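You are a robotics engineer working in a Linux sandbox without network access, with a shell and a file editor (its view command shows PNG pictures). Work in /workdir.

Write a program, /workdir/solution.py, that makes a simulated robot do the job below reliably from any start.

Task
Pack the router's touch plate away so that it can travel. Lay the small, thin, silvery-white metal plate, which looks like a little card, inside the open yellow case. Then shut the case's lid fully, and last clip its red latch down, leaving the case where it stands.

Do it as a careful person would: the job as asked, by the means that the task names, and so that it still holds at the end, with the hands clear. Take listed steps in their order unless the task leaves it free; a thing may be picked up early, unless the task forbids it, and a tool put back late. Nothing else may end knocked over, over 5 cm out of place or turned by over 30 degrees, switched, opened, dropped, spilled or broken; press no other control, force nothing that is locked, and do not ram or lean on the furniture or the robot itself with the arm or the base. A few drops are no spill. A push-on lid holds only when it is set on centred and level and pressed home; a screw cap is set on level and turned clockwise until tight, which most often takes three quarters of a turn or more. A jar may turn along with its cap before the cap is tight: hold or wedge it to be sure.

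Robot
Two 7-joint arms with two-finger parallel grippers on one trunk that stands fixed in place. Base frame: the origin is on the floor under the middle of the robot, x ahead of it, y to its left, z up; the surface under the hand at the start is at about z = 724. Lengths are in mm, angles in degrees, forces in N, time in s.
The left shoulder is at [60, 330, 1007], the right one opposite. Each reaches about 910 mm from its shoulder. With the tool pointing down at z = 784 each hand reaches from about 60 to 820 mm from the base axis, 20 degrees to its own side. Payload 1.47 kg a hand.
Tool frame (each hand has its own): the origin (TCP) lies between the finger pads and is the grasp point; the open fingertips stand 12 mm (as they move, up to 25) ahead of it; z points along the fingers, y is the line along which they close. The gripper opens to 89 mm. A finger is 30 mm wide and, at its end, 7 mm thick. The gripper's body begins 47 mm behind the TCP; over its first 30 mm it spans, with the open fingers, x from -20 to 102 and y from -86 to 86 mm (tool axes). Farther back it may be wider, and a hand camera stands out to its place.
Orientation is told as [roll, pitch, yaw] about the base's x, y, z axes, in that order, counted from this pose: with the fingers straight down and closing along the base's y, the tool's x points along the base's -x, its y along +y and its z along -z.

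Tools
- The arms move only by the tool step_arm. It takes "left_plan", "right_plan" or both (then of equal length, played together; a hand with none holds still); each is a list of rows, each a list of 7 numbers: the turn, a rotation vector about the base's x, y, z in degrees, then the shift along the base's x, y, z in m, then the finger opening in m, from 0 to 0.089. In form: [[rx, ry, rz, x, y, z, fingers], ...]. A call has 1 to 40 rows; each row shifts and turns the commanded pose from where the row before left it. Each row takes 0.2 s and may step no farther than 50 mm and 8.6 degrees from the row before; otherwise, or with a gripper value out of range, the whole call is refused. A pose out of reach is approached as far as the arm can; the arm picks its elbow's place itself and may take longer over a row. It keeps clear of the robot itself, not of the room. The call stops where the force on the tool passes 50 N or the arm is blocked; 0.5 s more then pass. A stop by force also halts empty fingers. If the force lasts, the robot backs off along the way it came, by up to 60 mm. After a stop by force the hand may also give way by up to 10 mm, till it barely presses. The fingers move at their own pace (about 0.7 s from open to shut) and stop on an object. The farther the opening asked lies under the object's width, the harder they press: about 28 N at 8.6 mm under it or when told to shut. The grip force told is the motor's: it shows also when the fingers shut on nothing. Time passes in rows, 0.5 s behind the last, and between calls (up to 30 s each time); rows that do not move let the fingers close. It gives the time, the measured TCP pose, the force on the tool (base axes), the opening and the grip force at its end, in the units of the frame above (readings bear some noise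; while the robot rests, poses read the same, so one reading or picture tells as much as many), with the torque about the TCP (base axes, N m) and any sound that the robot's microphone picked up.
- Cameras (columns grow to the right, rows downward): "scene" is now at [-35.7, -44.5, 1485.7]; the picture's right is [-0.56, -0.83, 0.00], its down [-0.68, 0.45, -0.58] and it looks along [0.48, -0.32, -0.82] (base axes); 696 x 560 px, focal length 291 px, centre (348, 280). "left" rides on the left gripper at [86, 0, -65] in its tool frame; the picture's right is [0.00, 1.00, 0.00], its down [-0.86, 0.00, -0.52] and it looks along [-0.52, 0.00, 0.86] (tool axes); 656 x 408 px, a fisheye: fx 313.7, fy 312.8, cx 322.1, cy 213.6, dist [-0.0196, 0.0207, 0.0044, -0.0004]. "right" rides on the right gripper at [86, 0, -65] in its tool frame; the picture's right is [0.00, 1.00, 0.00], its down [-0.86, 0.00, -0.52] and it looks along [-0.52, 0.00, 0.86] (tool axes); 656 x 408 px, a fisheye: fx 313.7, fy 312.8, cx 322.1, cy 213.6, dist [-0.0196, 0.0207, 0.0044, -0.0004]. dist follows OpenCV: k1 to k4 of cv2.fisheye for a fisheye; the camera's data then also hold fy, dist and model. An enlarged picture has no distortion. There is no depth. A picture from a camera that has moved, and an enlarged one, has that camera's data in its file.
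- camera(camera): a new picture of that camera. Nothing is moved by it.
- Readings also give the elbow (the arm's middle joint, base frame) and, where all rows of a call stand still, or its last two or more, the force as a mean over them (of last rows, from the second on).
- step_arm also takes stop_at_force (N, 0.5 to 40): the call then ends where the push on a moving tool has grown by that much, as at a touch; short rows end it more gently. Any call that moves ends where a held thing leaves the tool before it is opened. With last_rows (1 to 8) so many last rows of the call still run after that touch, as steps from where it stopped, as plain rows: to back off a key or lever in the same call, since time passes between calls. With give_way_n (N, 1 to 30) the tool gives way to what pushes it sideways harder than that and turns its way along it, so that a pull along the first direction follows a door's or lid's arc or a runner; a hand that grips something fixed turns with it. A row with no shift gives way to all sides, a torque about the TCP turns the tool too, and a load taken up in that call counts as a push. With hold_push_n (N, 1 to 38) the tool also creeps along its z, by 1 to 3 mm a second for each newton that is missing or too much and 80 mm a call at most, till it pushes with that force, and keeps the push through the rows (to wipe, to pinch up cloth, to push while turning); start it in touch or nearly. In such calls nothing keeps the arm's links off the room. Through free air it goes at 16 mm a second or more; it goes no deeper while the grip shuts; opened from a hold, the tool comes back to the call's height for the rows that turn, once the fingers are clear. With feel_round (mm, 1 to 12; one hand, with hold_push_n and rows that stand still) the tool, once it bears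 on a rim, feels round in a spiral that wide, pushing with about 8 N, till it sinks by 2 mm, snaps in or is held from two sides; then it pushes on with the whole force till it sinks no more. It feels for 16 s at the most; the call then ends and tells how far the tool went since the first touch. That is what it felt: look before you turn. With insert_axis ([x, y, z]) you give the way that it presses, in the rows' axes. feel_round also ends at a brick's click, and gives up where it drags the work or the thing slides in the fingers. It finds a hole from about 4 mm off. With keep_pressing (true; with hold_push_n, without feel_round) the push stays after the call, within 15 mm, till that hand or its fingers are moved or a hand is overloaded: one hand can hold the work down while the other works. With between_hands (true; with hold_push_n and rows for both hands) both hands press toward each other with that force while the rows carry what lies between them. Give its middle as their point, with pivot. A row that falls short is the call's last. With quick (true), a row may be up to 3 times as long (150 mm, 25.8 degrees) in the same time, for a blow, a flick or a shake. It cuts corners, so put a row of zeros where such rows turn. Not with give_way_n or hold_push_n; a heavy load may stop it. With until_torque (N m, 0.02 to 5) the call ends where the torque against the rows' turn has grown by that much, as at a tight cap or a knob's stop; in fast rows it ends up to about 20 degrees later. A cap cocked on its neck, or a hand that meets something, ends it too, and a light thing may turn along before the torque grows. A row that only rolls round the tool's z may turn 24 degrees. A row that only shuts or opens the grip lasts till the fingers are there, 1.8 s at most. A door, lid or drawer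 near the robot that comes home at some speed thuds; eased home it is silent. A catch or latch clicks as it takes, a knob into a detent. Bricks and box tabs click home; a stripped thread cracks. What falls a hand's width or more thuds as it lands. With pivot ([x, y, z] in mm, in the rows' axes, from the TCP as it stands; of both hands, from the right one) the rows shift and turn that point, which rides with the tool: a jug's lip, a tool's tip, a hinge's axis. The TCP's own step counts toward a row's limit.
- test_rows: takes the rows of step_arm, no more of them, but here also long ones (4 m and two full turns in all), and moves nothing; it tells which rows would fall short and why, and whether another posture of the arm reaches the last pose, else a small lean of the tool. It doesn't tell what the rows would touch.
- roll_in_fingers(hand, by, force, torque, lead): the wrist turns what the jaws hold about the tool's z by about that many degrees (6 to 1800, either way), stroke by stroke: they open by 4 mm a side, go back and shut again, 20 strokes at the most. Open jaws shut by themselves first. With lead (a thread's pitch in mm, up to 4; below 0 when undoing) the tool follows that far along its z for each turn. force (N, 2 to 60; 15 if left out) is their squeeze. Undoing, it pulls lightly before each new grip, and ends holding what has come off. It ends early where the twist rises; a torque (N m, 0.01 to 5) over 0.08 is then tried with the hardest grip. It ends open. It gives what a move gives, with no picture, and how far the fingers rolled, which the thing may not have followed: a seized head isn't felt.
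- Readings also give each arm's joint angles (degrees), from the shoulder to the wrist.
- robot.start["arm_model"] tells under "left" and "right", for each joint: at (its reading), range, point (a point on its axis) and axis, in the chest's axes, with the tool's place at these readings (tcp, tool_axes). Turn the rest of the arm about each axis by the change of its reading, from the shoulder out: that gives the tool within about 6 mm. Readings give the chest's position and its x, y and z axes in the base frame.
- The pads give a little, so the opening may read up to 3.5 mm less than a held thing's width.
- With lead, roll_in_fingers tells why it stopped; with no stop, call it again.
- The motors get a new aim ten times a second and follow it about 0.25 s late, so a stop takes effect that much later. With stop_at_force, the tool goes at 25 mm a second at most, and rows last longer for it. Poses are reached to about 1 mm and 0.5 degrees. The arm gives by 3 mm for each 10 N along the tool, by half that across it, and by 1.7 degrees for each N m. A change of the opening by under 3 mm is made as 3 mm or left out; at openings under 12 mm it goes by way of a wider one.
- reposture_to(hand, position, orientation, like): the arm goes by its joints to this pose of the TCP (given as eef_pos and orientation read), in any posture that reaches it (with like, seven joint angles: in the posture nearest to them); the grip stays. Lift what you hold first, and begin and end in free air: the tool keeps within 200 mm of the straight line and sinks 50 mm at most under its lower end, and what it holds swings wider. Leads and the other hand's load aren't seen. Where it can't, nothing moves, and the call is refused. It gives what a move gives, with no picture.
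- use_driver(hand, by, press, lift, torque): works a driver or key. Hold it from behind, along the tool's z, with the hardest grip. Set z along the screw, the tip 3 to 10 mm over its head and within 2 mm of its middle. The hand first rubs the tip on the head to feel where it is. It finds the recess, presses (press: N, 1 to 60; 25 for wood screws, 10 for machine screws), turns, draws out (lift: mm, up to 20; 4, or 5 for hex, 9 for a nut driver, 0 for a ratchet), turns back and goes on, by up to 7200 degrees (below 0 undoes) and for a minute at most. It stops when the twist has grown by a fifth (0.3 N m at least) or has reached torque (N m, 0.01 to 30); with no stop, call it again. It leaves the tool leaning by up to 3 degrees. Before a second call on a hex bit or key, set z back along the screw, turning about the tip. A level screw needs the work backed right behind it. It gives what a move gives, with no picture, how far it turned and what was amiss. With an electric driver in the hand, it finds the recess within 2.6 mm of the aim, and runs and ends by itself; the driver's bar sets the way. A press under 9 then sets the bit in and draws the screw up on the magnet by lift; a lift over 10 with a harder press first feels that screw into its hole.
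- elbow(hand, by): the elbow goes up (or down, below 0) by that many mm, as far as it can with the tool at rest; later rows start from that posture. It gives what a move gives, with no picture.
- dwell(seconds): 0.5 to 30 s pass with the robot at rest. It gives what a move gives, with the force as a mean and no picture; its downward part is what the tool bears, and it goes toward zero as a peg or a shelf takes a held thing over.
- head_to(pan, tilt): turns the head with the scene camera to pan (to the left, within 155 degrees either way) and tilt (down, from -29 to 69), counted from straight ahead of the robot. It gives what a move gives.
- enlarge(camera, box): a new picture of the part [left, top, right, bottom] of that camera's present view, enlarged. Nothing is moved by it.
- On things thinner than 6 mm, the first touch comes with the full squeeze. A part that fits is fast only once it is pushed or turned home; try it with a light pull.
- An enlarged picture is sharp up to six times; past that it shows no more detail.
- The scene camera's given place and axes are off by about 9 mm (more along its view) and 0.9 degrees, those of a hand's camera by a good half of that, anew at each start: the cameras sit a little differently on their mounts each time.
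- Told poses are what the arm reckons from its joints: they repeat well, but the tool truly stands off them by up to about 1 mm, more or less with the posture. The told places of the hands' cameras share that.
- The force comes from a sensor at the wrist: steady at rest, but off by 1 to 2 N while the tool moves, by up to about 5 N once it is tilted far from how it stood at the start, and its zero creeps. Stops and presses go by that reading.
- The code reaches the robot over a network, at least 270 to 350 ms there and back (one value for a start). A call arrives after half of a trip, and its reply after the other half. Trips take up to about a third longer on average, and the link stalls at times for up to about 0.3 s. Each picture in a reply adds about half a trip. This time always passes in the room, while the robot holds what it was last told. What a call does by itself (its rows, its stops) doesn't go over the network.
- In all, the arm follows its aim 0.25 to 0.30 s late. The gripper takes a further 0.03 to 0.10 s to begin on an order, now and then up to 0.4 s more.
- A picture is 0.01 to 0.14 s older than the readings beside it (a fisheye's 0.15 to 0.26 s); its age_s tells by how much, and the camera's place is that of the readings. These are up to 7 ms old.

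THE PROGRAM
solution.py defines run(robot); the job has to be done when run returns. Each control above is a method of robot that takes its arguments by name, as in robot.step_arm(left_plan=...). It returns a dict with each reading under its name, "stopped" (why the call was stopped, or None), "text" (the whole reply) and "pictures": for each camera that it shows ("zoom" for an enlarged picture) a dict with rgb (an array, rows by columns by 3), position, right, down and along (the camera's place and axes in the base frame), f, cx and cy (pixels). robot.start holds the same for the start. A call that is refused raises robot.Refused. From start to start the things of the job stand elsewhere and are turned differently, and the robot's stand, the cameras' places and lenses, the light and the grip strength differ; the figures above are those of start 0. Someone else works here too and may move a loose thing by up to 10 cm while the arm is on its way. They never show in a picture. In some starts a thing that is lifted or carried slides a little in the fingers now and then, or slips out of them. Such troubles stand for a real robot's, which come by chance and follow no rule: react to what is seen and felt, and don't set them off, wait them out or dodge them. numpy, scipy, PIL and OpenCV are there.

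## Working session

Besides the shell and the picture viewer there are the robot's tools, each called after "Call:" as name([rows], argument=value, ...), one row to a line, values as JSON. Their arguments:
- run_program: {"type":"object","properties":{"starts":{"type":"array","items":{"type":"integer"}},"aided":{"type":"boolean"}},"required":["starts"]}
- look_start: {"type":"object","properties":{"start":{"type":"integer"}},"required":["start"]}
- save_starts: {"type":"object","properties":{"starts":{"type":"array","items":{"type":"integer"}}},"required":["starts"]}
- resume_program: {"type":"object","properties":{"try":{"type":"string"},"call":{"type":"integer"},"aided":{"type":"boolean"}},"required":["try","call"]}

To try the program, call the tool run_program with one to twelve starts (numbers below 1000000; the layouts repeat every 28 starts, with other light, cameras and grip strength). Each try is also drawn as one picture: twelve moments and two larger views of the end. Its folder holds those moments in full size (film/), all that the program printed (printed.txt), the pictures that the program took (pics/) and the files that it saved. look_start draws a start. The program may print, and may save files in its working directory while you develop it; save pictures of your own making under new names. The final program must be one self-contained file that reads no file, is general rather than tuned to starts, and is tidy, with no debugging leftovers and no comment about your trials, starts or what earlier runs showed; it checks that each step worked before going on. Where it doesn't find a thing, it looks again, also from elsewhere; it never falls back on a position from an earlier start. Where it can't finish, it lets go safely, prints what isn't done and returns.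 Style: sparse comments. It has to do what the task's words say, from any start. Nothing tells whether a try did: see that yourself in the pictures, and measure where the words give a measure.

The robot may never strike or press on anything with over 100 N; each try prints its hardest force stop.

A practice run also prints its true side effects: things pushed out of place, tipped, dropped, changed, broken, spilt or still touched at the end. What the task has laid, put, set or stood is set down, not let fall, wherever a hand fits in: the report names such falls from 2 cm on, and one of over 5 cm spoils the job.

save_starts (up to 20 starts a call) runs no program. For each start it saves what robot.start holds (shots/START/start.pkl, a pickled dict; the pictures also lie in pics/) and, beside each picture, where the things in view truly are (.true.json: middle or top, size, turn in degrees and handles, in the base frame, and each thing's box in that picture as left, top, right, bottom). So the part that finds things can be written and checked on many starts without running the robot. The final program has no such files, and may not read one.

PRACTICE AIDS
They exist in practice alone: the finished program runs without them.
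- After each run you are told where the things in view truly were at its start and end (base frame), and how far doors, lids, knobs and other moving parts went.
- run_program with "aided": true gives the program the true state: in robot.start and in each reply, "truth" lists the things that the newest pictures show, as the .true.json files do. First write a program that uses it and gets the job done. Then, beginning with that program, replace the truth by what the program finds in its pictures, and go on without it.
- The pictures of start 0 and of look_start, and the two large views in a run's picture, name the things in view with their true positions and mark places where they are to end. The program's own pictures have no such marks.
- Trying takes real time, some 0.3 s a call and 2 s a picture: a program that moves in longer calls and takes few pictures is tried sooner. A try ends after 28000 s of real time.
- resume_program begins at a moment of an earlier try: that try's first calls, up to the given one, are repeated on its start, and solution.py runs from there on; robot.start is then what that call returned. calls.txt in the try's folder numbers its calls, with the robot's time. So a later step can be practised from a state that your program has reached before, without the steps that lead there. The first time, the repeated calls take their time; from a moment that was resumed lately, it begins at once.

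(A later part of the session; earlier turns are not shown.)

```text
.                                                                                                                                                                                                                                                                                                                                                                                                                                                                                                                                                                                                                                                                                                                                                                                                                                                                                                                                                                                                                                                                                                                                                                                                                                                                                                                                                                                                                                                                                                                                                            .

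start 71: the program ran to its end; ended at 289 s after 113 calls; force stops 0; side effects: none; picture: runs/030_start71/film.png
truly, at the start (base frame, mm): aluminium touch plate middle [358.0, 38.0, 725.0], turned 144.0 degrees; yellow case top [374.0, -167.0, 728.0], turned -33.0 degrees; tool case lid middle [267.0, -97.0, 853.0], turned to 105.0 degrees (shut 0.0, open 105.0); red case latch middle [261.0, -93.0, 956.0], turned to 80.0 degrees (shut 0.0, open 80.0); orange-ringed surfacing router bit middle [495.0, 110.0, 755.0], turned 180.0 degrees; green-ringed dovetail router bit middle [495.0, 140.0, 757.0], turned 180.0 degrees
truly, at the end (base frame, mm): tool case lid middle [376.0, -167.0, 820.0], turned to -0.0 degrees (shut 0.0, open 105.0); Y minus button middle [520.0, 515.0, 782.0], slid to -0.0 (shut 0.0, open 3.0); Z minus button middle [520.0, 450.0, 782.0], slid to -0.0 (shut 0.0, open 3.0); Probe button middle [520.0, 408.0, 782.0], slid to -0.0 (shut 0.0, open 3.0); Reset button middle [520.0, 372.0, 782.0], slid to -0.0 (shut 0.0, open 3.0); X plus button middle [548.0, 486.0, 782.0], slid to -0.0 (shut 0.0, open 3.0); extractor switch middle [288.0, -645.0, 665.0], slid to -0.0 (shut 0.0, open 30.0); X minus button middle [548.0, 544.0, 782.0], slid to -0.0 (shut 0.0, open 3.0); Park button middle [548.0, 408.0, 782.0], slid to -0.0 (shut 0.0, open 3.0)
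truly, parts that move: tool case lid turns from 0 (shut) to 105 (open) degrees: 105 at the start, -0 to 105 on the way, -0 at the end; red case latch turns from 0 (shut) to 80 (open) degrees: 80 at the start, -0 to 80 on the way, -0 at the end; Y minus button slides from 0 (shut) to 3 (open) mm: -0 at the start, -0 to -0 on the way, -0 at the end; Z minus button slides from 0 (shut) to 3 (open) mm: -0 at the start, -0 to -0 on the way, -0 at the end; Probe button slides from 0 (shut) to 3 (open) mm: -0 at the start, -0 to -0 on the way, -0 at the end; Reset button slides from 0 (shut) to 3 (open) mm: -0 at the start, -0 to -0 on the way, -0 at the end; X plus button slides from 0 (shut) to 3 (open) mm: -0 at the start, -0 to -0 on the way, -0 at the end; X minus button slides from 0 (shut) to 3 (open) mm: -0 at the start, -0 to -0 on the way, -0 at the end
15, 47, 33]   | case [376.0, -168.0, 728.0] -33.0 tilt 0 lid -0.0 latch -0.0 plate [395.0, -182.0, 729.0] 147.0 0
   t=268 step r p=[485.7, -243.6, 848.5] F=[0.5, -0.3, -0.5] w=0.0 J=[9, 11, -2, 123, 12, 58, 35]   
   t=272 step r p=[275.2, -286.2, 1073.5] F=[0.2, -0.2, -0.2] w=0.0 J=[10, -51, 1, 139, 1, 92, 46]   
   t=274 repo r p=[214.9, -485.7, 1073.8] F=[0.4, -0.2, -0.3] w=0.0 J=[-45, -51, 0, 139, 0, 92, 75]   
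   t=276 step r p=[215.3, -485.4, 1073.9] F=[0.3, -0.2, -0.2] w=89.0 J=[-45, -51, 0, 139, 0, 92, 75]   
   t=278 step l p=[273.7, -115.1, 848.7] F=[-0.2, 0.5, 1.1] w=0.0 J=[61, 13, 9, 122, -21, 46, -132]   
   t=282 step l p=[154.9, 131.2, 1074.3] F=[-0.2, 0.5, 0.7] w=0.0 J=[65, -52, 0, 139, 0, 92, -151]   
   t=287 repo l p=[216.1, 485.7, 1074.5] F=[0.0, 0.0, 0.9] w=0.0 J=[-46, -51, 0, 139, 0, 92, 75]   
   t=289 step l p=[216.1, 485.6, 1074.2] F=[-0.1, 0.0, 0.9] w=89.0 J=[-46, -51, 0, 139, 0, 92, 75]   
Done: plate in the case, lid shut, latch clipped.
real 785 cpu 78
.                                                                                                                                                                                                                                                                                                                                                                                                                                                                                                                                                                                                                                                                                                                                                                                                                                                                                                                                                                                                                                                                                                                                                                                                                                                                                                                                                                                                                                                                                                                                                            .

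start 72: the program ran to its end; ended at 285 s after 110 calls; force stops 0; side effects: none; picture: runs/030_start72/film.png
truly, at the start (base frame, mm): aluminium touch plate middle [423.0, -46.0, 725.0], turned 15.0 degrees; yellow case top [562.0, -254.0, 728.0], turned 72.0 degrees; tool case lid middle [522.0, -376.0, 853.0], turned to 105.0 degrees (shut 0.0, open 105.0); red case latch middle [520.0, -383.0, 956.0], turned to 80.0 degrees (shut 0.0, open 80.0); blast gate middle [447.0, -760.0, 1152.0], slid to 0.0 (shut 0.0, open 68.0); orange-ringed surfacing router bit middle [495.0, 110.0, 755.0], turned 180.0 degrees; control box plug middle [600.0, 0.0, 774.0], turned 180.0 degrees; green-ringed dovetail router bit middle [495.0, 140.0, 757.0], turned 180.0 degrees; stick battery middle [565.0, 115.0, 770.0], turned -90.0 degrees; blue-ringed ball router bit middle [495.0, 170.0, 760.0], turned 180.0 degrees; yellow-ringed vee router bit middle [495.0, 200.0, 759.0], turned 180.0 degrees; beech bit block middle [495.0, 170.0, 739.0], turned 180.0 degrees; router plug middle [686.0, 0.0, 774.0], turned 180.0 degrees; red-ringed straight router bit middle [495.0, 230.0, 761.0], turned 180.0 degrees; control box cord middle [576.0, 156.0, 740.0]; yellow tool case middle [563.0, -251.0, 755.0], turned 72.0 degrees
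truly, at the end (base frame, mm): tool case lid middle [560.0, -254.0, 820.0], turned to -0.0 degrees (shut 0.0, open 105.0); red case latch middle [588.0, -175.0, 778.0], turned to -0.0 degrees (shut 0.0, open 80.0); blast gate middle [447.0, -760.0, 1152.0], slid to 0.0 (shut 0.0, open 68.0); Y minus button middle [520.0, 515.0, 782.0], slid to -0.0 (shut 0.0, open 3.0); Z minus button middle [520.0, 450.0, 782.0], slid to -0.0 (shut 0.0, open 3.0); Probe button middle [520.0, 408.0, 782.0], slid to -0.0 (shut 0.0, open 3.0); Reset button middle [520.0, 372.0, 782.0], slid to -0.0 (shut 0.0, open 3.0); X plus button middle [548.0, 486.0, 782.0], slid to -0.0 (shut 0.0, open 3.0); extractor switch middle [288.0, -645.0, 665.0], slid to -0.0 (shut 0.0, open 30.0); X minus button middle [548.0, 544.0, 782.0], slid to -0.0 (shut 0.0, open 3.0); Park button middle [548.0, 408.0, 782.0], slid to -0.0 (shut 0.0, open 3.0)
truly, parts that move: tool case lid turns from 0 (shut) to 105 (open) degrees: 105 at the start, -0 to 105 on the way, -0 at the end; red case latch turns from 0 (shut) to 80 (open) degrees: 80 at the start, -0 to 80 on the way, -0 at the end; blast gate slides from 0 (shut) to 68 (open) mm: 0 at the start, 0 to 0 on the way, 0 at the end; Y minus button slides from 0 (shut) to 3 (open) mm: -0 at the start, -0 to -0 on the way, -0 at the end; Z minus button slides from 0 (shut) to 3 (open) mm: -0 at the start, -0 to -0 on the way, -0 at the end; Probe button slides from 0 (shut) to 3 (open) mm: -0 at the start, -0 to -0 on the way, -0 at the end; Reset button slides from 0 (shut) to 3 (open) mm: -0 at the start, -0 to -0 on the way, -0 at the end; X plus button slides from 0 (shut) to 3 (open) mm: -0 at the start, -0 to -0 on the way, -0 at the end
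122, 26, 47, 83]   | case [560.0, -252.0, 728.0] 70.0 tilt 0 lid -0.0 latch -0.0 plate [567.0, -228.0, 729.0] -109.0 0
   t=265 step l p=[587.7, -131.3, 850.5] F=[-0.3, 0.3, 0.1] w=0.0 J=[39, 44, 2, 76, 4, 48, 107]   
   t=271 step l p=[224.7, 184.4, 1075.3] F=[-0.1, 0.3, 0.5] w=0.0 J=[37, -52, 2, 139, 2, 92, 109]   
   t=273 repo l p=[215.5, 486.0, 1074.4] F=[-0.1, 0.3, 0.1] w=0.0 J=[-45, -51, 0, 139, 0, 92, 75]   
   t=275 step l p=[215.6, 485.2, 1074.2] F=[0.0, 0.2, 0.0] w=88.8 J=[-45, -51, 0, 139, 0, 92, 75]   
   t=277 step r p=[533.8, -375.7, 847.0] F=[-0.2, -0.4, 0.3] w=0.0 J=[-6, 16, -6, 118, 22, 57, 85]   
   t=281 step r p=[278.3, -350.7, 1073.4] F=[-0.1, 0.0, 0.5] w=0.0 J=[-7, -52, 1, 139, 1, 92, 105]   
   t=283 repo r p=[215.2, -486.0, 1073.7] F=[-0.2, -0.5, 0.3] w=0.0 J=[-45, -51, 0, 139, 0, 92, 75]   
   t=285 step r p=[215.1, -485.5, 1073.7] F=[-0.3, 0.0, 0.7] w=88.8 J=[-45, -51, 0, 139, 0, 92, 75]   
Done: plate in the case, lid shut, latch clipped.
real 747 cpu 80
.                                                                                                                                                                                                                                                                                                                                                                                                                                                                                                                                                                                                                                                                                                                                                                                                                                                                                                                                                                                                                                                                                                                                                                                                                                                                                                                                                                                                                                                          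                                                                                                  .

start 73: the program ran to its end; ended at 365 s after 151 calls; force stops 0; side effects: none; picture: runs/030_start73/film.png
truly, at the start (base frame, mm): aluminium touch plate middle [331.0, 208.0, 725.0], turned 34.0 degrees; yellow case top [309.0, -43.0, 728.0], turned 45.0 degrees; tool case lid middle [219.0, -134.0, 853.0], turned to 105.0 degrees (shut 0.0, open 105.0); red case latch middle [214.0, -139.0, 956.0], turned to 80.0 degrees (shut 0.0, open 80.0); orange-ringed surfacing router bit middle [495.0, 210.0, 755.0], turned 180.0 degrees; green-ringed dovetail router bit middle [495.0, 240.0, 757.0], turned 180.0 degrees; yellow tool case middle [311.0, -41.0, 755.0], turned 45.0 degrees; stick battery middle [565.0, 215.0, 770.0], turned -90.0 degrees; blue-ringed ball router bit middle [495.0, 270.0, 760.0], turned 180.0 degrees; control box plug middle [600.0, 100.0, 774.0], turned 180.0 degrees; yellow-ringed vee router bit middle [495.0, 300.0, 759.0], turned 180.0 degrees
truly, at the end (base frame, mm): tool case lid middle [312.0, -40.0, 820.0], turned to -0.0 degrees (shut 0.0, open 105.0); red case latch middle [367.0, 21.0, 778.0], turned to -0.0 degrees (shut 0.0, open 80.0); blast gate middle [447.0, -660.0, 1152.0], slid to 0.0 (shut 0.0, open 68.0); extractor switch middle [288.0, -545.0, 665.0], slid to -0.0 (shut 0.0, open 30.0); Reset button middle [520.0, 472.0, 782.0], slid to -0.0 (shut 0.0, open 3.0); Probe button middle [520.0, 508.0, 782.0], slid to -0.0 (shut 0.0, open 3.0); Z minus button middle [520.0, 550.0, 782.0], slid to -0.0 (shut 0.0, open 3.0); program dial middle [536.0, 424.0, 788.0], turned to 0.0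 degrees (shut 0.0, open 180.0); Y minus button middle [520.0, 615.0, 782.0], slid to -0.0 (shut 0.0, open 3.0); Hold button middle [548.0, 472.0, 782.0], slid to -0.0 (shut 0.0, open 3.0); Park button middle [548.0, 508.0, 782.0], slid to -0.0 (shut 0.0, open 3.0); red-ringed straight router bit middle [495.0, 330.0, 761.0], turned 180.0 degrees
truly, parts that move: tool case lid turns from 0 (shut) to 105 (open) degrees: 105 at the start, -0 to 105 on the way, -0 at the end; red case latch turns from 0 (shut) to 80 (open) degrees: 80 at the start, -0 to 80 on the way, -0 at the end; Reset button slides from 0 (shut) to 3 (open) mm: -0 at the start, -0 to -0 on the way, -0 at the end; Probe button slides from 0 (shut) to 3 (open) mm: -0 at the start, -0 to -0 on the way, -0 at the end; Z minus button slides from 0 (shut) to 3 (open) mm: -0 at the start, -0 to -0 on the way, -0 at the end; program dial turns from 0 (shut) to 180 (open) degrees: 0 at the start, 0 to 0 on the way, 0 at the end; Y minus button slides from 0 (shut) to 3 (open) mm: -0 at the start, -0 to -0 on the way, -0 at the end; Hold button slides from 0 (shut) to 3 (open) mm: -0 at the start, -0 to -0 on the way, -0 at the end
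-3, 168, 50, 27, 128]   | case [307.0, -31.0, 728.0] 50.0 tilt 0 lid -0.0 latch -0.0 plate [334.0, -37.0, 729.0] 139.0 0
   t=347 step l p=[405.5, 41.5, 849.5] F=[-0.1, 0.1, 0.4] w=0.0 J=[39, 13, -2, 120, 9, 58, 80]   
   t=350 step l p=[228.6, 188.1, 1073.9] F=[-0.3, 0.0, -0.1] w=0.0 J=[39, -51, 1, 139, 1, 92, 88]   
   t=353 repo l p=[215.2, 486.2, 1073.8] F=[-0.6, 0.0, 0.4] w=0.0 J=[-45, -51, 0, 139, 0, 92, 75]   
   t=355 step l p=[215.4, 485.7, 1073.9] F=[-0.5, 0.0, 0.3] w=88.9 J=[-45, -51, 0, 139, 0, 92, 75]   
   t=357 step r p=[259.1, -144.5, 844.7] F=[0.3, 0.6, -0.1] w=0.0 J=[33, -29, -4, 168, 29, 44, 141]   
   t=360 step r p=[273.8, -281.1, 1074.5] F=[0.3, -0.3, 0.1] w=0.0 J=[10, -52, 2, 139, 1, 92, 144]   
   t=363 repo r p=[215.3, -485.8, 1074.3] F=[0.3, 0.2, 0.0] w=0.0 J=[-45, -51, 0, 139, 0, 92, 75]   
   t=364 step r p=[215.6, -485.5, 1074.2] F=[0.3, 0.2, 0.2] w=88.9 J=[-45, -51, 0, 139, 0, 92, 75]   
Done: plate in the case, lid shut, latch clipped.
real 919 cpu 90
.                                                                                                                                                                                                                                                                                                                                                                                                                                                                                                                                                                                                                                                                                                                                                                                                                                                                                                                                                                                                                                                                                                                                                                                                                                                                                                                                                                                                                                                          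                                                                                                  .

start 74: the program ran to its end; ended at 336 s after 133 calls; force stops 0; side effects: none; picture: runs/030_start74/film.png
truly, at the start (base frame, mm): aluminium touch plate middle [325.0, 227.0, 725.0], turned -136.0 degrees; yellow case top [304.0, -13.0, 728.0], turned 74.0 degrees; tool case lid middle [269.0, -136.0, 853.0], turned to 105.0 degrees (shut 0.0, open 105.0); red case latch middle [267.0, -143.0, 956.0], turned to 80.0 degrees (shut 0.0, open 80.0); pencil middle [403.0, -216.0, 728.0], turned 180.0 degrees; yellow tool case middle [305.0, -10.0, 755.0], turned 74.0 degrees
truly, at the end (base frame, mm): tool case lid middle [307.0, -13.0, 820.0], turned to -0.0 degrees (shut 0.0, open 105.0); red case latch middle [326.0, 67.0, 778.0], turned to -0.0 degrees (shut 0.0, open 80.0); blast gate middle [447.0, -660.0, 1152.0], slid to 0.0 (shut 0.0, open 68.0); extractor switch middle [288.0, -545.0, 665.0], slid to -0.0 (shut 0.0, open 30.0); Reset button middle [520.0, 472.0, 782.0], slid to -0.0 (shut 0.0, open 3.0); Probe button middle [520.0, 508.0, 782.0], slid to -0.0 (shut 0.0, open 3.0); Z minus button middle [520.0, 550.0, 782.0], slid to -0.0 (shut 0.0, open 3.0); program dial middle [536.0, 424.0, 788.0], turned to 0.0 degrees (shut 0.0, open 180.0); Y minus button middle [520.0, 615.0, 782.0], slid to -0.0 (shut 0.0, open 3.0); Hold button middle [548.0, 472.0, 782.0], slid to -0.0 (shut 0.0, open 3.0); Park button middle [548.0, 508.0, 782.0], slid to -0.0 (shut 0.0, open 3.0); red-ringed straight router bit middle [495.0, 330.0, 761.0], turned 180.0 degrees
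truly, parts that move: tool case lid turns from 0 (shut) to 105 (open) degrees: 105 at the start, -0 to 105 on the way, -0 at the end; red case latch turns from 0 (shut) to 80 (open) degrees: 80 at the start, 0 to 80 on the way, -0 at the end; Reset button slides from 0 (shut) to 3 (open) mm: -0 at the start, -0 to -0 on the way, -0 at the end; Probe button slides from 0 (shut) to 3 (open) mm: -0 at the start, -0 to -0 on the way, -0 at the end; Z minus button slides from 0 (shut) to 3 (open) mm: -0 at the start, -0 to -0 on the way, -0 at the end; program dial turns from 0 (shut) to 180 (open) degrees: 0 at the start, 0 to 0 on the way, 0 at the end; Y minus button slides from 0 (shut) to 3 (open) mm: -0 at the start, -0 to -0 on the way, -0 at the end; Hold button slides from 0 (shut) to 3 (open) mm: -0 at the start, -0 to -0 on the way, -0 at the end
35, 82]   | case [308.0, -11.0, 728.0] 77.0 tilt 0 lid -0.0 latch -0.0 plate [322.0, -1.0, 729.0] 166.0 0
   t=319 step l p=[339.6, 116.6, 848.3] F=[0.4, -0.2, -1.0] w=0.0 J=[40, -14, -9, 155, 22, 36, 90]   
   t=322 step l p=[234.5, 196.2, 1074.3] F=[0.5, -0.6, -1.2] w=0.0 J=[34, -51, 2, 139, 2, 92, 111]   
   t=325 repo l p=[215.6, 486.5, 1073.8] F=[0.5, -0.1, -0.9] w=0.0 J=[-45, -51, 0, 139, 0, 92, 75]   
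   t=327 step l p=[215.7, 485.9, 1073.6] F=[0.5, -0.4, -0.9] w=88.8 J=[-45, -51, 0, 139, 0, 92, 75]   
   t=328 step r p=[301.2, -154.0, 835.2] F=[-0.3, 1.8, -1.9] w=0.0 J=[47, -19, -30, 162, 34, 43, 100]   
   t=332 step r p=[238.0, -200.4, 1074.3] F=[0.1, -0.7, -0.3] w=0.0 J=[33, -51, 2, 139, 1, 92, 142]   
   t=334 repo r p=[215.5, -485.9, 1073.9] F=[0.5, -0.3, -0.5] w=0.0 J=[-45, -51, 0, 139, 0, 92, 75]   
   t=336 step r p=[215.4, -485.4, 1073.8] F=[0.4, -0.4, -0.2] w=88.8 J=[-45, -51, 0, 139, 0, 92, 75]   
Done: plate in the case, lid shut, latch clipped.
real 875 cpu 114
.                                                                                                                                                                                                                                                                                                                                                                                                                                                                                                                                                                                                                                                                                                                                                                                                                                                                                                                                                                                                                                                                                                                                                                                                                                                                                                                                                                                                                                                                                                                                                            .

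start 75: the program ran to its end; ended at 347 s after 127 calls; force stops 0; side effects: none; picture: runs/030_start75/film.png
truly, at the start (base frame, mm): aluminium touch plate middle [307.0, 72.0, 725.0], turned -5.0 degrees; yellow case top [510.0, -210.0, 728.0], turned -70.0 degrees; tool case lid middle [466.0, -90.0, 853.0], turned to 105.0 degrees (shut 0.0, open 105.0); red case latch middle [463.0, -83.0, 956.0], turned to 80.0 degrees (shut 0.0, open 80.0); orange-ringed surfacing router bit middle [495.0, 160.0, 755.0], turned 180.0 degrees; green-ringed dovetail router bit middle [495.0, 190.0, 757.0], turned 180.0 degrees; control box plug middle [600.0, 50.0, 774.0], turned 180.0 degrees; stick battery middle [565.0, 165.0, 770.0], turned -90.0 degrees; blue-ringed ball router bit middle [495.0, 220.0, 760.0], turned 180.0 degrees; yellow-ringed vee router bit middle [495.0, 250.0, 759.0], turned 180.0 degrees; beech bit block middle [495.0, 220.0, 739.0], turned 180.0 degrees; red-ringed straight router bit middle [495.0, 280.0, 761.0], turned 180.0 degrees; router plug middle [686.0, 50.0, 774.0], turned 180.0 degrees; control box cord middle [576.0, 206.0, 740.0]; yellow tool case middle [511.0, -213.0, 755.0], turned -70.0 degrees
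truly, at the end (base frame, mm): tool case lid middle [512.0, -212.0, 820.0], turned to -0.0 degrees (shut 0.0, open 105.0); red case latch middle [541.0, -290.0, 778.0], turned to -0.0 degrees (shut 0.0, open 80.0); Z minus button middle [520.0, 500.0, 782.0], slid to -0.0 (shut 0.0, open 3.0); Probe button middle [520.0, 458.0, 782.0], slid to -0.0 (shut 0.0, open 3.0); Reset button middle [520.0, 422.0, 782.0], slid to -0.0 (shut 0.0, open 3.0); Y minus button middle [520.0, 565.0, 782.0], slid to -0.0 (shut 0.0, open 3.0); extractor switch middle [288.0, -595.0, 665.0], slid to -0.0 (shut 0.0, open 30.0); Park button middle [548.0, 458.0, 782.0], slid to -0.0 (shut 0.0, open 3.0); program dial middle [536.0, 374.0, 788.0], turned to 0.0 degrees (shut 0.0, open 180.0); X plus button middle [548.0, 536.0, 782.0], slid to -0.0 (shut 0.0, open 3.0); Hold button middle [548.0, 422.0, 782.0], slid to -0.0 (shut 0.0, open 3.0)
truly, parts that move: tool case lid turns from 0 (shut) to 105 (open) degrees: 105 at the start, -0 to 105 on the way, -0 at the end; red case latch turns from 0 (shut) to 80 (open) degrees: 80 at the start, -0 to 80 on the way, -0 at the end; Z minus button slides from 0 (shut) to 3 (open) mm: -0 at the start, -0 to -0 on the way, -0 at the end; Probe button slides from 0 (shut) to 3 (open) mm: -0 at the start, -0 to -0 on the way, -0 at the end; Reset button slides from 0 (shut) to 3 (open) mm: -0 at the start, -0 to -0 on the way, -0 at the end; Y minus button slides from 0 (shut) to 3 (open) mm: -0 at the start, -0 to -0 on the way, -0 at the end; Park button slides from 0 (shut) to 3 (open) mm: -0 at the start, -0 to -0 on the way, -0 at the end; program dial turns from 0 (shut) to 180 (open) degrees: 0 at the start, 0 to 0 on the way, 0 at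 the end
6, 31, 2, 121, 8, 1, 147] r p=[550.8, -318.0, 780.5] F=[0.0, 0.3, 0.3] w=0.0 J=[-1, 22, 0, 121, 11, 40, 60]   
   t=328 step r p=[554.0, -327.5, 851.0] F=[-0.2, 0.3, 0.4] w=0.0 J=[-1, 15, -1, 118, 10, 50, 61]   
   t=332 step r p=[279.5, -329.0, 1073.5] F=[0.0, -0.1, 0.3] w=0.0 J=[-2, -52, 1, 140, 1, 92, 69]   
   t=334 repo r p=[215.3, -485.7, 1073.5] F=[-0.3, 0.3, -0.1] w=0.0 J=[-45, -52, 0, 140, 0, 92, 75]   
   t=336 step r p=[215.6, -486.0, 1073.8] F=[0.1, 0.3, 0.0] w=88.9 J=[-45, -51, 0, 139, 0, 92, 75]   
   t=338 step l p=[452.4, -85.4, 837.5] F=[-0.2, -0.6, -0.4] w=0.0 J=[48, 18, 0, 129, 8, 6, 147]   
   t=342 step l p=[211.0, 169.3, 1073.7] F=[-0.4, -0.5, -0.5] w=0.0 J=[48, -52, -1, 140, -1, 92, 155]   
   t=345 repo l p=[215.6, 485.3, 1074.3] F=[-0.4, -0.2, -0.3] w=0.0 J=[-45, -51, 0, 139, 0, 92, 75]   
   t=347 step l p=[215.5, 485.4, 1074.2] F=[-0.4, -0.5, -0.5] w=88.9 J=[-45, -51, 0, 139, 0, 92, 75]   
Done: plate in the case, lid shut, latch clipped.
real 877 cpu 110
.                                                                                                                                                                                                                                                                                                                                                                                                                                                                                                                                                                                                                                                                                                                                                                                                                                                                                                                                                                                                                                                                                                                                                                                                                                                                                                                                                                                                                                                 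                                                                                                           .

start 76: the program ran to its end; ended at 290 s after 115 calls; force stops 0; side effects: none; picture: runs/030_start76/film.png
truly, at the start (base frame, mm): aluminium touch plate middle [292.0, -186.0, 725.0], turned 73.0 degrees; yellow case top [528.0, -84.0, 728.0], turned 110.0 degrees; tool case lid middle [571.0, -205.0, 853.0], turned to 105.0 degrees (shut 0.0, open 105.0); red case latch middle [574.0, -212.0, 956.0], turned to 80.0 degrees (shut 0.0, open 80.0); blast gate middle [447.0, -660.0, 1152.0], slid to 0.0 (shut 0.0, open 68.0)
truly, at the end (base frame, mm): tool case lid middle [528.0, -84.0, 820.0], turned to -0.0 degrees (shut 0.0, open 105.0); red case latch middle [498.0, -7.0, 778.0], turned to -0.0 degrees (shut 0.0, open 80.0); extractor switch middle [288.0, -545.0, 665.0], slid to -0.0 (shut 0.0, open 30.0); Reset button middle [520.0, 472.0, 782.0], slid to -0.0 (shut 0.0, open 3.0); Probe button middle [520.0, 508.0, 782.0], slid to -0.0 (shut 0.0, open 3.0); Z minus button middle [520.0, 550.0, 782.0], slid to -0.0 (shut 0.0, open 3.0); program dial middle [536.0, 424.0, 788.0], turned to 0.0 degrees (shut 0.0, open 180.0); Y minus button middle [520.0, 615.0, 782.0], slid to -0.0 (shut 0.0, open 3.0); Hold button middle [548.0, 472.0, 782.0], slid to -0.0 (shut 0.0, open 3.0); Park button middle [548.0, 508.0, 782.0], slid to -0.0 (shut 0.0, open 3.0); red-ringed straight router bit middle [495.0, 330.0, 761.0], turned 180.0 degrees
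truly, parts that move: tool case lid turns from 0 (shut) to 105 (open) degrees: 105 at the start, -0 to 105 on the way, -0 at the end; red case latch turns from 0 (shut) to 80 (open) degrees: 80 at the start, -0 to 80 on the way, -0 at the end; blast gate slides from 0 (shut) to 68 (open) mm: 0 at the start, 0 to 0 on the way, 0 at the end; Reset button slides from 0 (shut) to 3 (open) mm: -0 at the start, -0 to -0 on the way, -0 at the end; Probe button slides from 0 (shut) to 3 (open) mm: -0 at the start, -0 to -0 on the way, -0 at the end; Z minus button slides from 0 (shut) to 3 (open) mm: -0 at the start, -0 to -0 on the way, -0 at the end; program dial turns from 0 (shut) to 180 (open) degrees: 0 at the start, 0 to 0 on the way, 0 at the end; Y minus button slides from 0 (shut) to 3 (open) mm: -0 at the start, -0 to -0 on the way, -0 at the end
=0.0 J=[32, 23, 2, 122, 8, 28, 139] r p=[565.7, -186.2, 773.4] F=[-0.2, 0.2, 0.3] w=0.0 J=[15, 28, -8, 117, 48, 43, 7]   
   t=270 step l p=[483.9, 31.9, 851.1] F=[0.0, -0.3, -0.3] w=0.0 J=[32, 14, 2, 122, 7, 38, 139]   
   t=274 step l p=[240.0, 202.8, 1074.0] F=[-0.1, -0.4, 0.2] w=0.0 J=[31, -51, 2, 139, 2, 92, 144]   
   t=277 repo l p=[215.5, 485.3, 1073.7] F=[0.1, -0.3, 0.0] w=0.0 J=[-45, -51, 0, 139, 0, 92, 75]   
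   t=279 step l p=[215.4, 485.4, 1073.9] F=[0.1, -0.4, 0.1] w=89.0 J=[-45, -52, 0, 139, 0, 92, 75]   
   t=281 step r p=[565.7, -218.8, 836.1] F=[-0.1, 0.6, 0.1] w=0.0 J=[14, 20, -11, 117, 42, 50, 11]   
   t=285 step r p=[273.8, -283.3, 1074.4] F=[0.2, 0.4, 0.3] w=0.0 J=[12, -52, 0, 139, 0, 92, 49]   
   t=288 repo r p=[215.2, -486.1, 1074.2] F=[0.0, 0.4, 0.3] w=0.0 J=[-45, -51, 0, 139, 0, 92, 75]   
   t=290 step r p=[215.5, -485.7, 1074.1] F=[0.1, 0.6, 0.3] w=89.0 J=[-45, -52, 0, 139, 0, 92, 75]   
Done: plate in the case, lid shut, latch clipped.
real 782 cpu 79
.                                                                                                                                                                                                                                                                                                                                                                                                                                                                                                                                                                                                                                                                                                                                                                                                                                                                                                                                                                                                                                                                                                                                                                                                                                                                                                                                                                                                                                                                                                                                                            .

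start 77: the program ran to its end; ended at 1127 s after 429 calls; force stops 0; side effects: touch plate was dropped, not set down; aluminium touch plate was let fall 6 cm into its place; picture: runs/030_start77/film.png
truly, at the start (base frame, mm): aluminium touch plate middle [390.0, 217.0, 725.0], turned 138.0 degrees; yellow case top [468.0, -24.0, 728.0], turned -27.0 degrees; tool case lid middle [354.0, 35.0, 853.0], turned to 105.0 degrees (shut 0.0, open 105.0); red case latch middle [348.0, 38.0, 956.0], turned to 80.0 degrees (shut 0.0, open 80.0); orange-ringed surfacing router bit middle [495.0, 210.0, 755.0], turned 180.0 degrees; green-ringed dovetail router bit middle [495.0, 240.0, 757.0], turned 180.0 degrees; blue-ringed ball router bit middle [495.0, 270.0, 760.0], turned 180.0 degrees; stick battery middle [565.0, 215.0, 770.0], turned -90.0 degrees; yellow-ringed vee router bit middle [495.0, 300.0, 759.0], turned 180.0 degrees
truly, at the end (base frame, mm): aluminium touch plate middle [447.0, 137.0, 725.0], turned 103.0 degrees; tool case lid middle [354.0, 35.0, 853.0], turned to 105.0 degrees (shut 0.0, open 105.0); red case latch middle [348.0, 38.0, 956.0], turned to 80.0 degrees (shut 0.0, open 80.0); blast gate middle [447.0, -660.0, 1152.0], slid to 0.0 (shut 0.0, open 68.0); extractor switch middle [288.0, -545.0, 665.0], slid to -0.0 (shut 0.0, open 30.0); Reset button middle [520.0, 472.0, 782.0], slid to -0.0 (shut 0.0, open 3.0); Probe button middle [520.0, 508.0, 782.0], slid to -0.0 (shut 0.0, open 3.0); Z minus button middle [520.0, 550.0, 782.0], slid to -0.0 (shut 0.0, open 3.0); program dial middle [536.0, 424.0, 788.0], turned to 0.0 degrees (shut 0.0, open 180.0); Y minus button middle [520.0, 615.0, 782.0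], slid to -0.0 (shut 0.0, open 3.0); Hold button middle [548.0, 472.0, 782.0], slid to -0.0 (shut 0.0, open 3.0); Park button middle [548.0, 508.0, 782.0], slid to -0.0 (shut 0.0, open 3.0)
truly, parts that move: tool case lid turns from 0 (shut) to 105 (open) degrees: 105 at the start, 105 to 105 on the way, 105 at the end; red case latch turns from 0 (shut) to 80 (open) degrees: 80 at the start, 80 to 80 on the way, 80 at the end; Reset button slides from 0 (shut) to 3 (open) mm: -0 at the start, -0 to -0 on the way, -0 at the end; Probe button slides from 0 (shut) to 3 (open) mm: -0 at the start, -0 to -0 on the way, -0 at the end; Z minus button slides from 0 (shut) to 3 (open) mm: -0 at the start, -0 to -0 on the way, -0 at the end; program dial turns from 0 (shut) to 180 (open) degrees: 0 at the start, 0 to 0 on the way, 0 at the end; Y minus button slides from 0 (shut) to 3 (open) mm: -0 at the start, -0 to -0 on the way, -0 at the end; Hold button slides from 0 (shut) to 3 (open) mm: -0 at the start, -0 to -0 on the way, -0 at the end
 -0.5  0.1] 3.9s
 PLATES [(0.17, [567.0, 71.5], 0), (0.11, [390.0, 23.5], 84), (0.09, [559.5, 136.0], 8)] ([447.0, 137.0, 725.0], 103.0, 0)
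   t=1118 step l p=[448.0, 136.6, 792.6] F=[-1.0, -0.4, 2.1] w=43.9 J=[20, 11, 6, 137, -3, 32, 133] STOP stopped in row the force on the tool changed by as much as w  
stow_plate: stopped in row 3 (left hand): the force on the tool changed by as much as was asked; the commanded pose now lies on the row's line, as far along as the tool got
   t=1120 step l p=[446.0, 136.2, 862.3] F=[-0.3, -0.7, 0.4] w=44.5 J=[20, 1, 7, 134, 0, 44, 131]   
   t=1124 step l p=[269.2, 261.0, 1073.5] F=[-0.4, -0.5, 0.4] w=44.5 J=[17, -51, 1, 139, 1, 92, 122]   
   t=1126 repo l p=[215.5, 485.9, 1074.0] F=[-0.1, -0.8, 0.1] w=44.5 J=[-45, -51, 0, 139, 0, 92, 75]   
   t=1127 step l p=[215.8, 485.6, 1074.0] F=[0.0, -0.5, 0.3] w=88.7 J=[-45, -51, 0, 139, 0, 92, 75]   
Not done: the plate is not in the case; the lid is not shut; the latch is not clipped
real 2503 cpu 573
.                                                                                                                                                                                                                                                                                                                                                                                                                                                                                                                                                                                                                                                                                                                                                                                                                                                                                                                                                                                                                                                                                                                                                                                                                                                                                                                                                                                                                                                                                                                                                            .
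```

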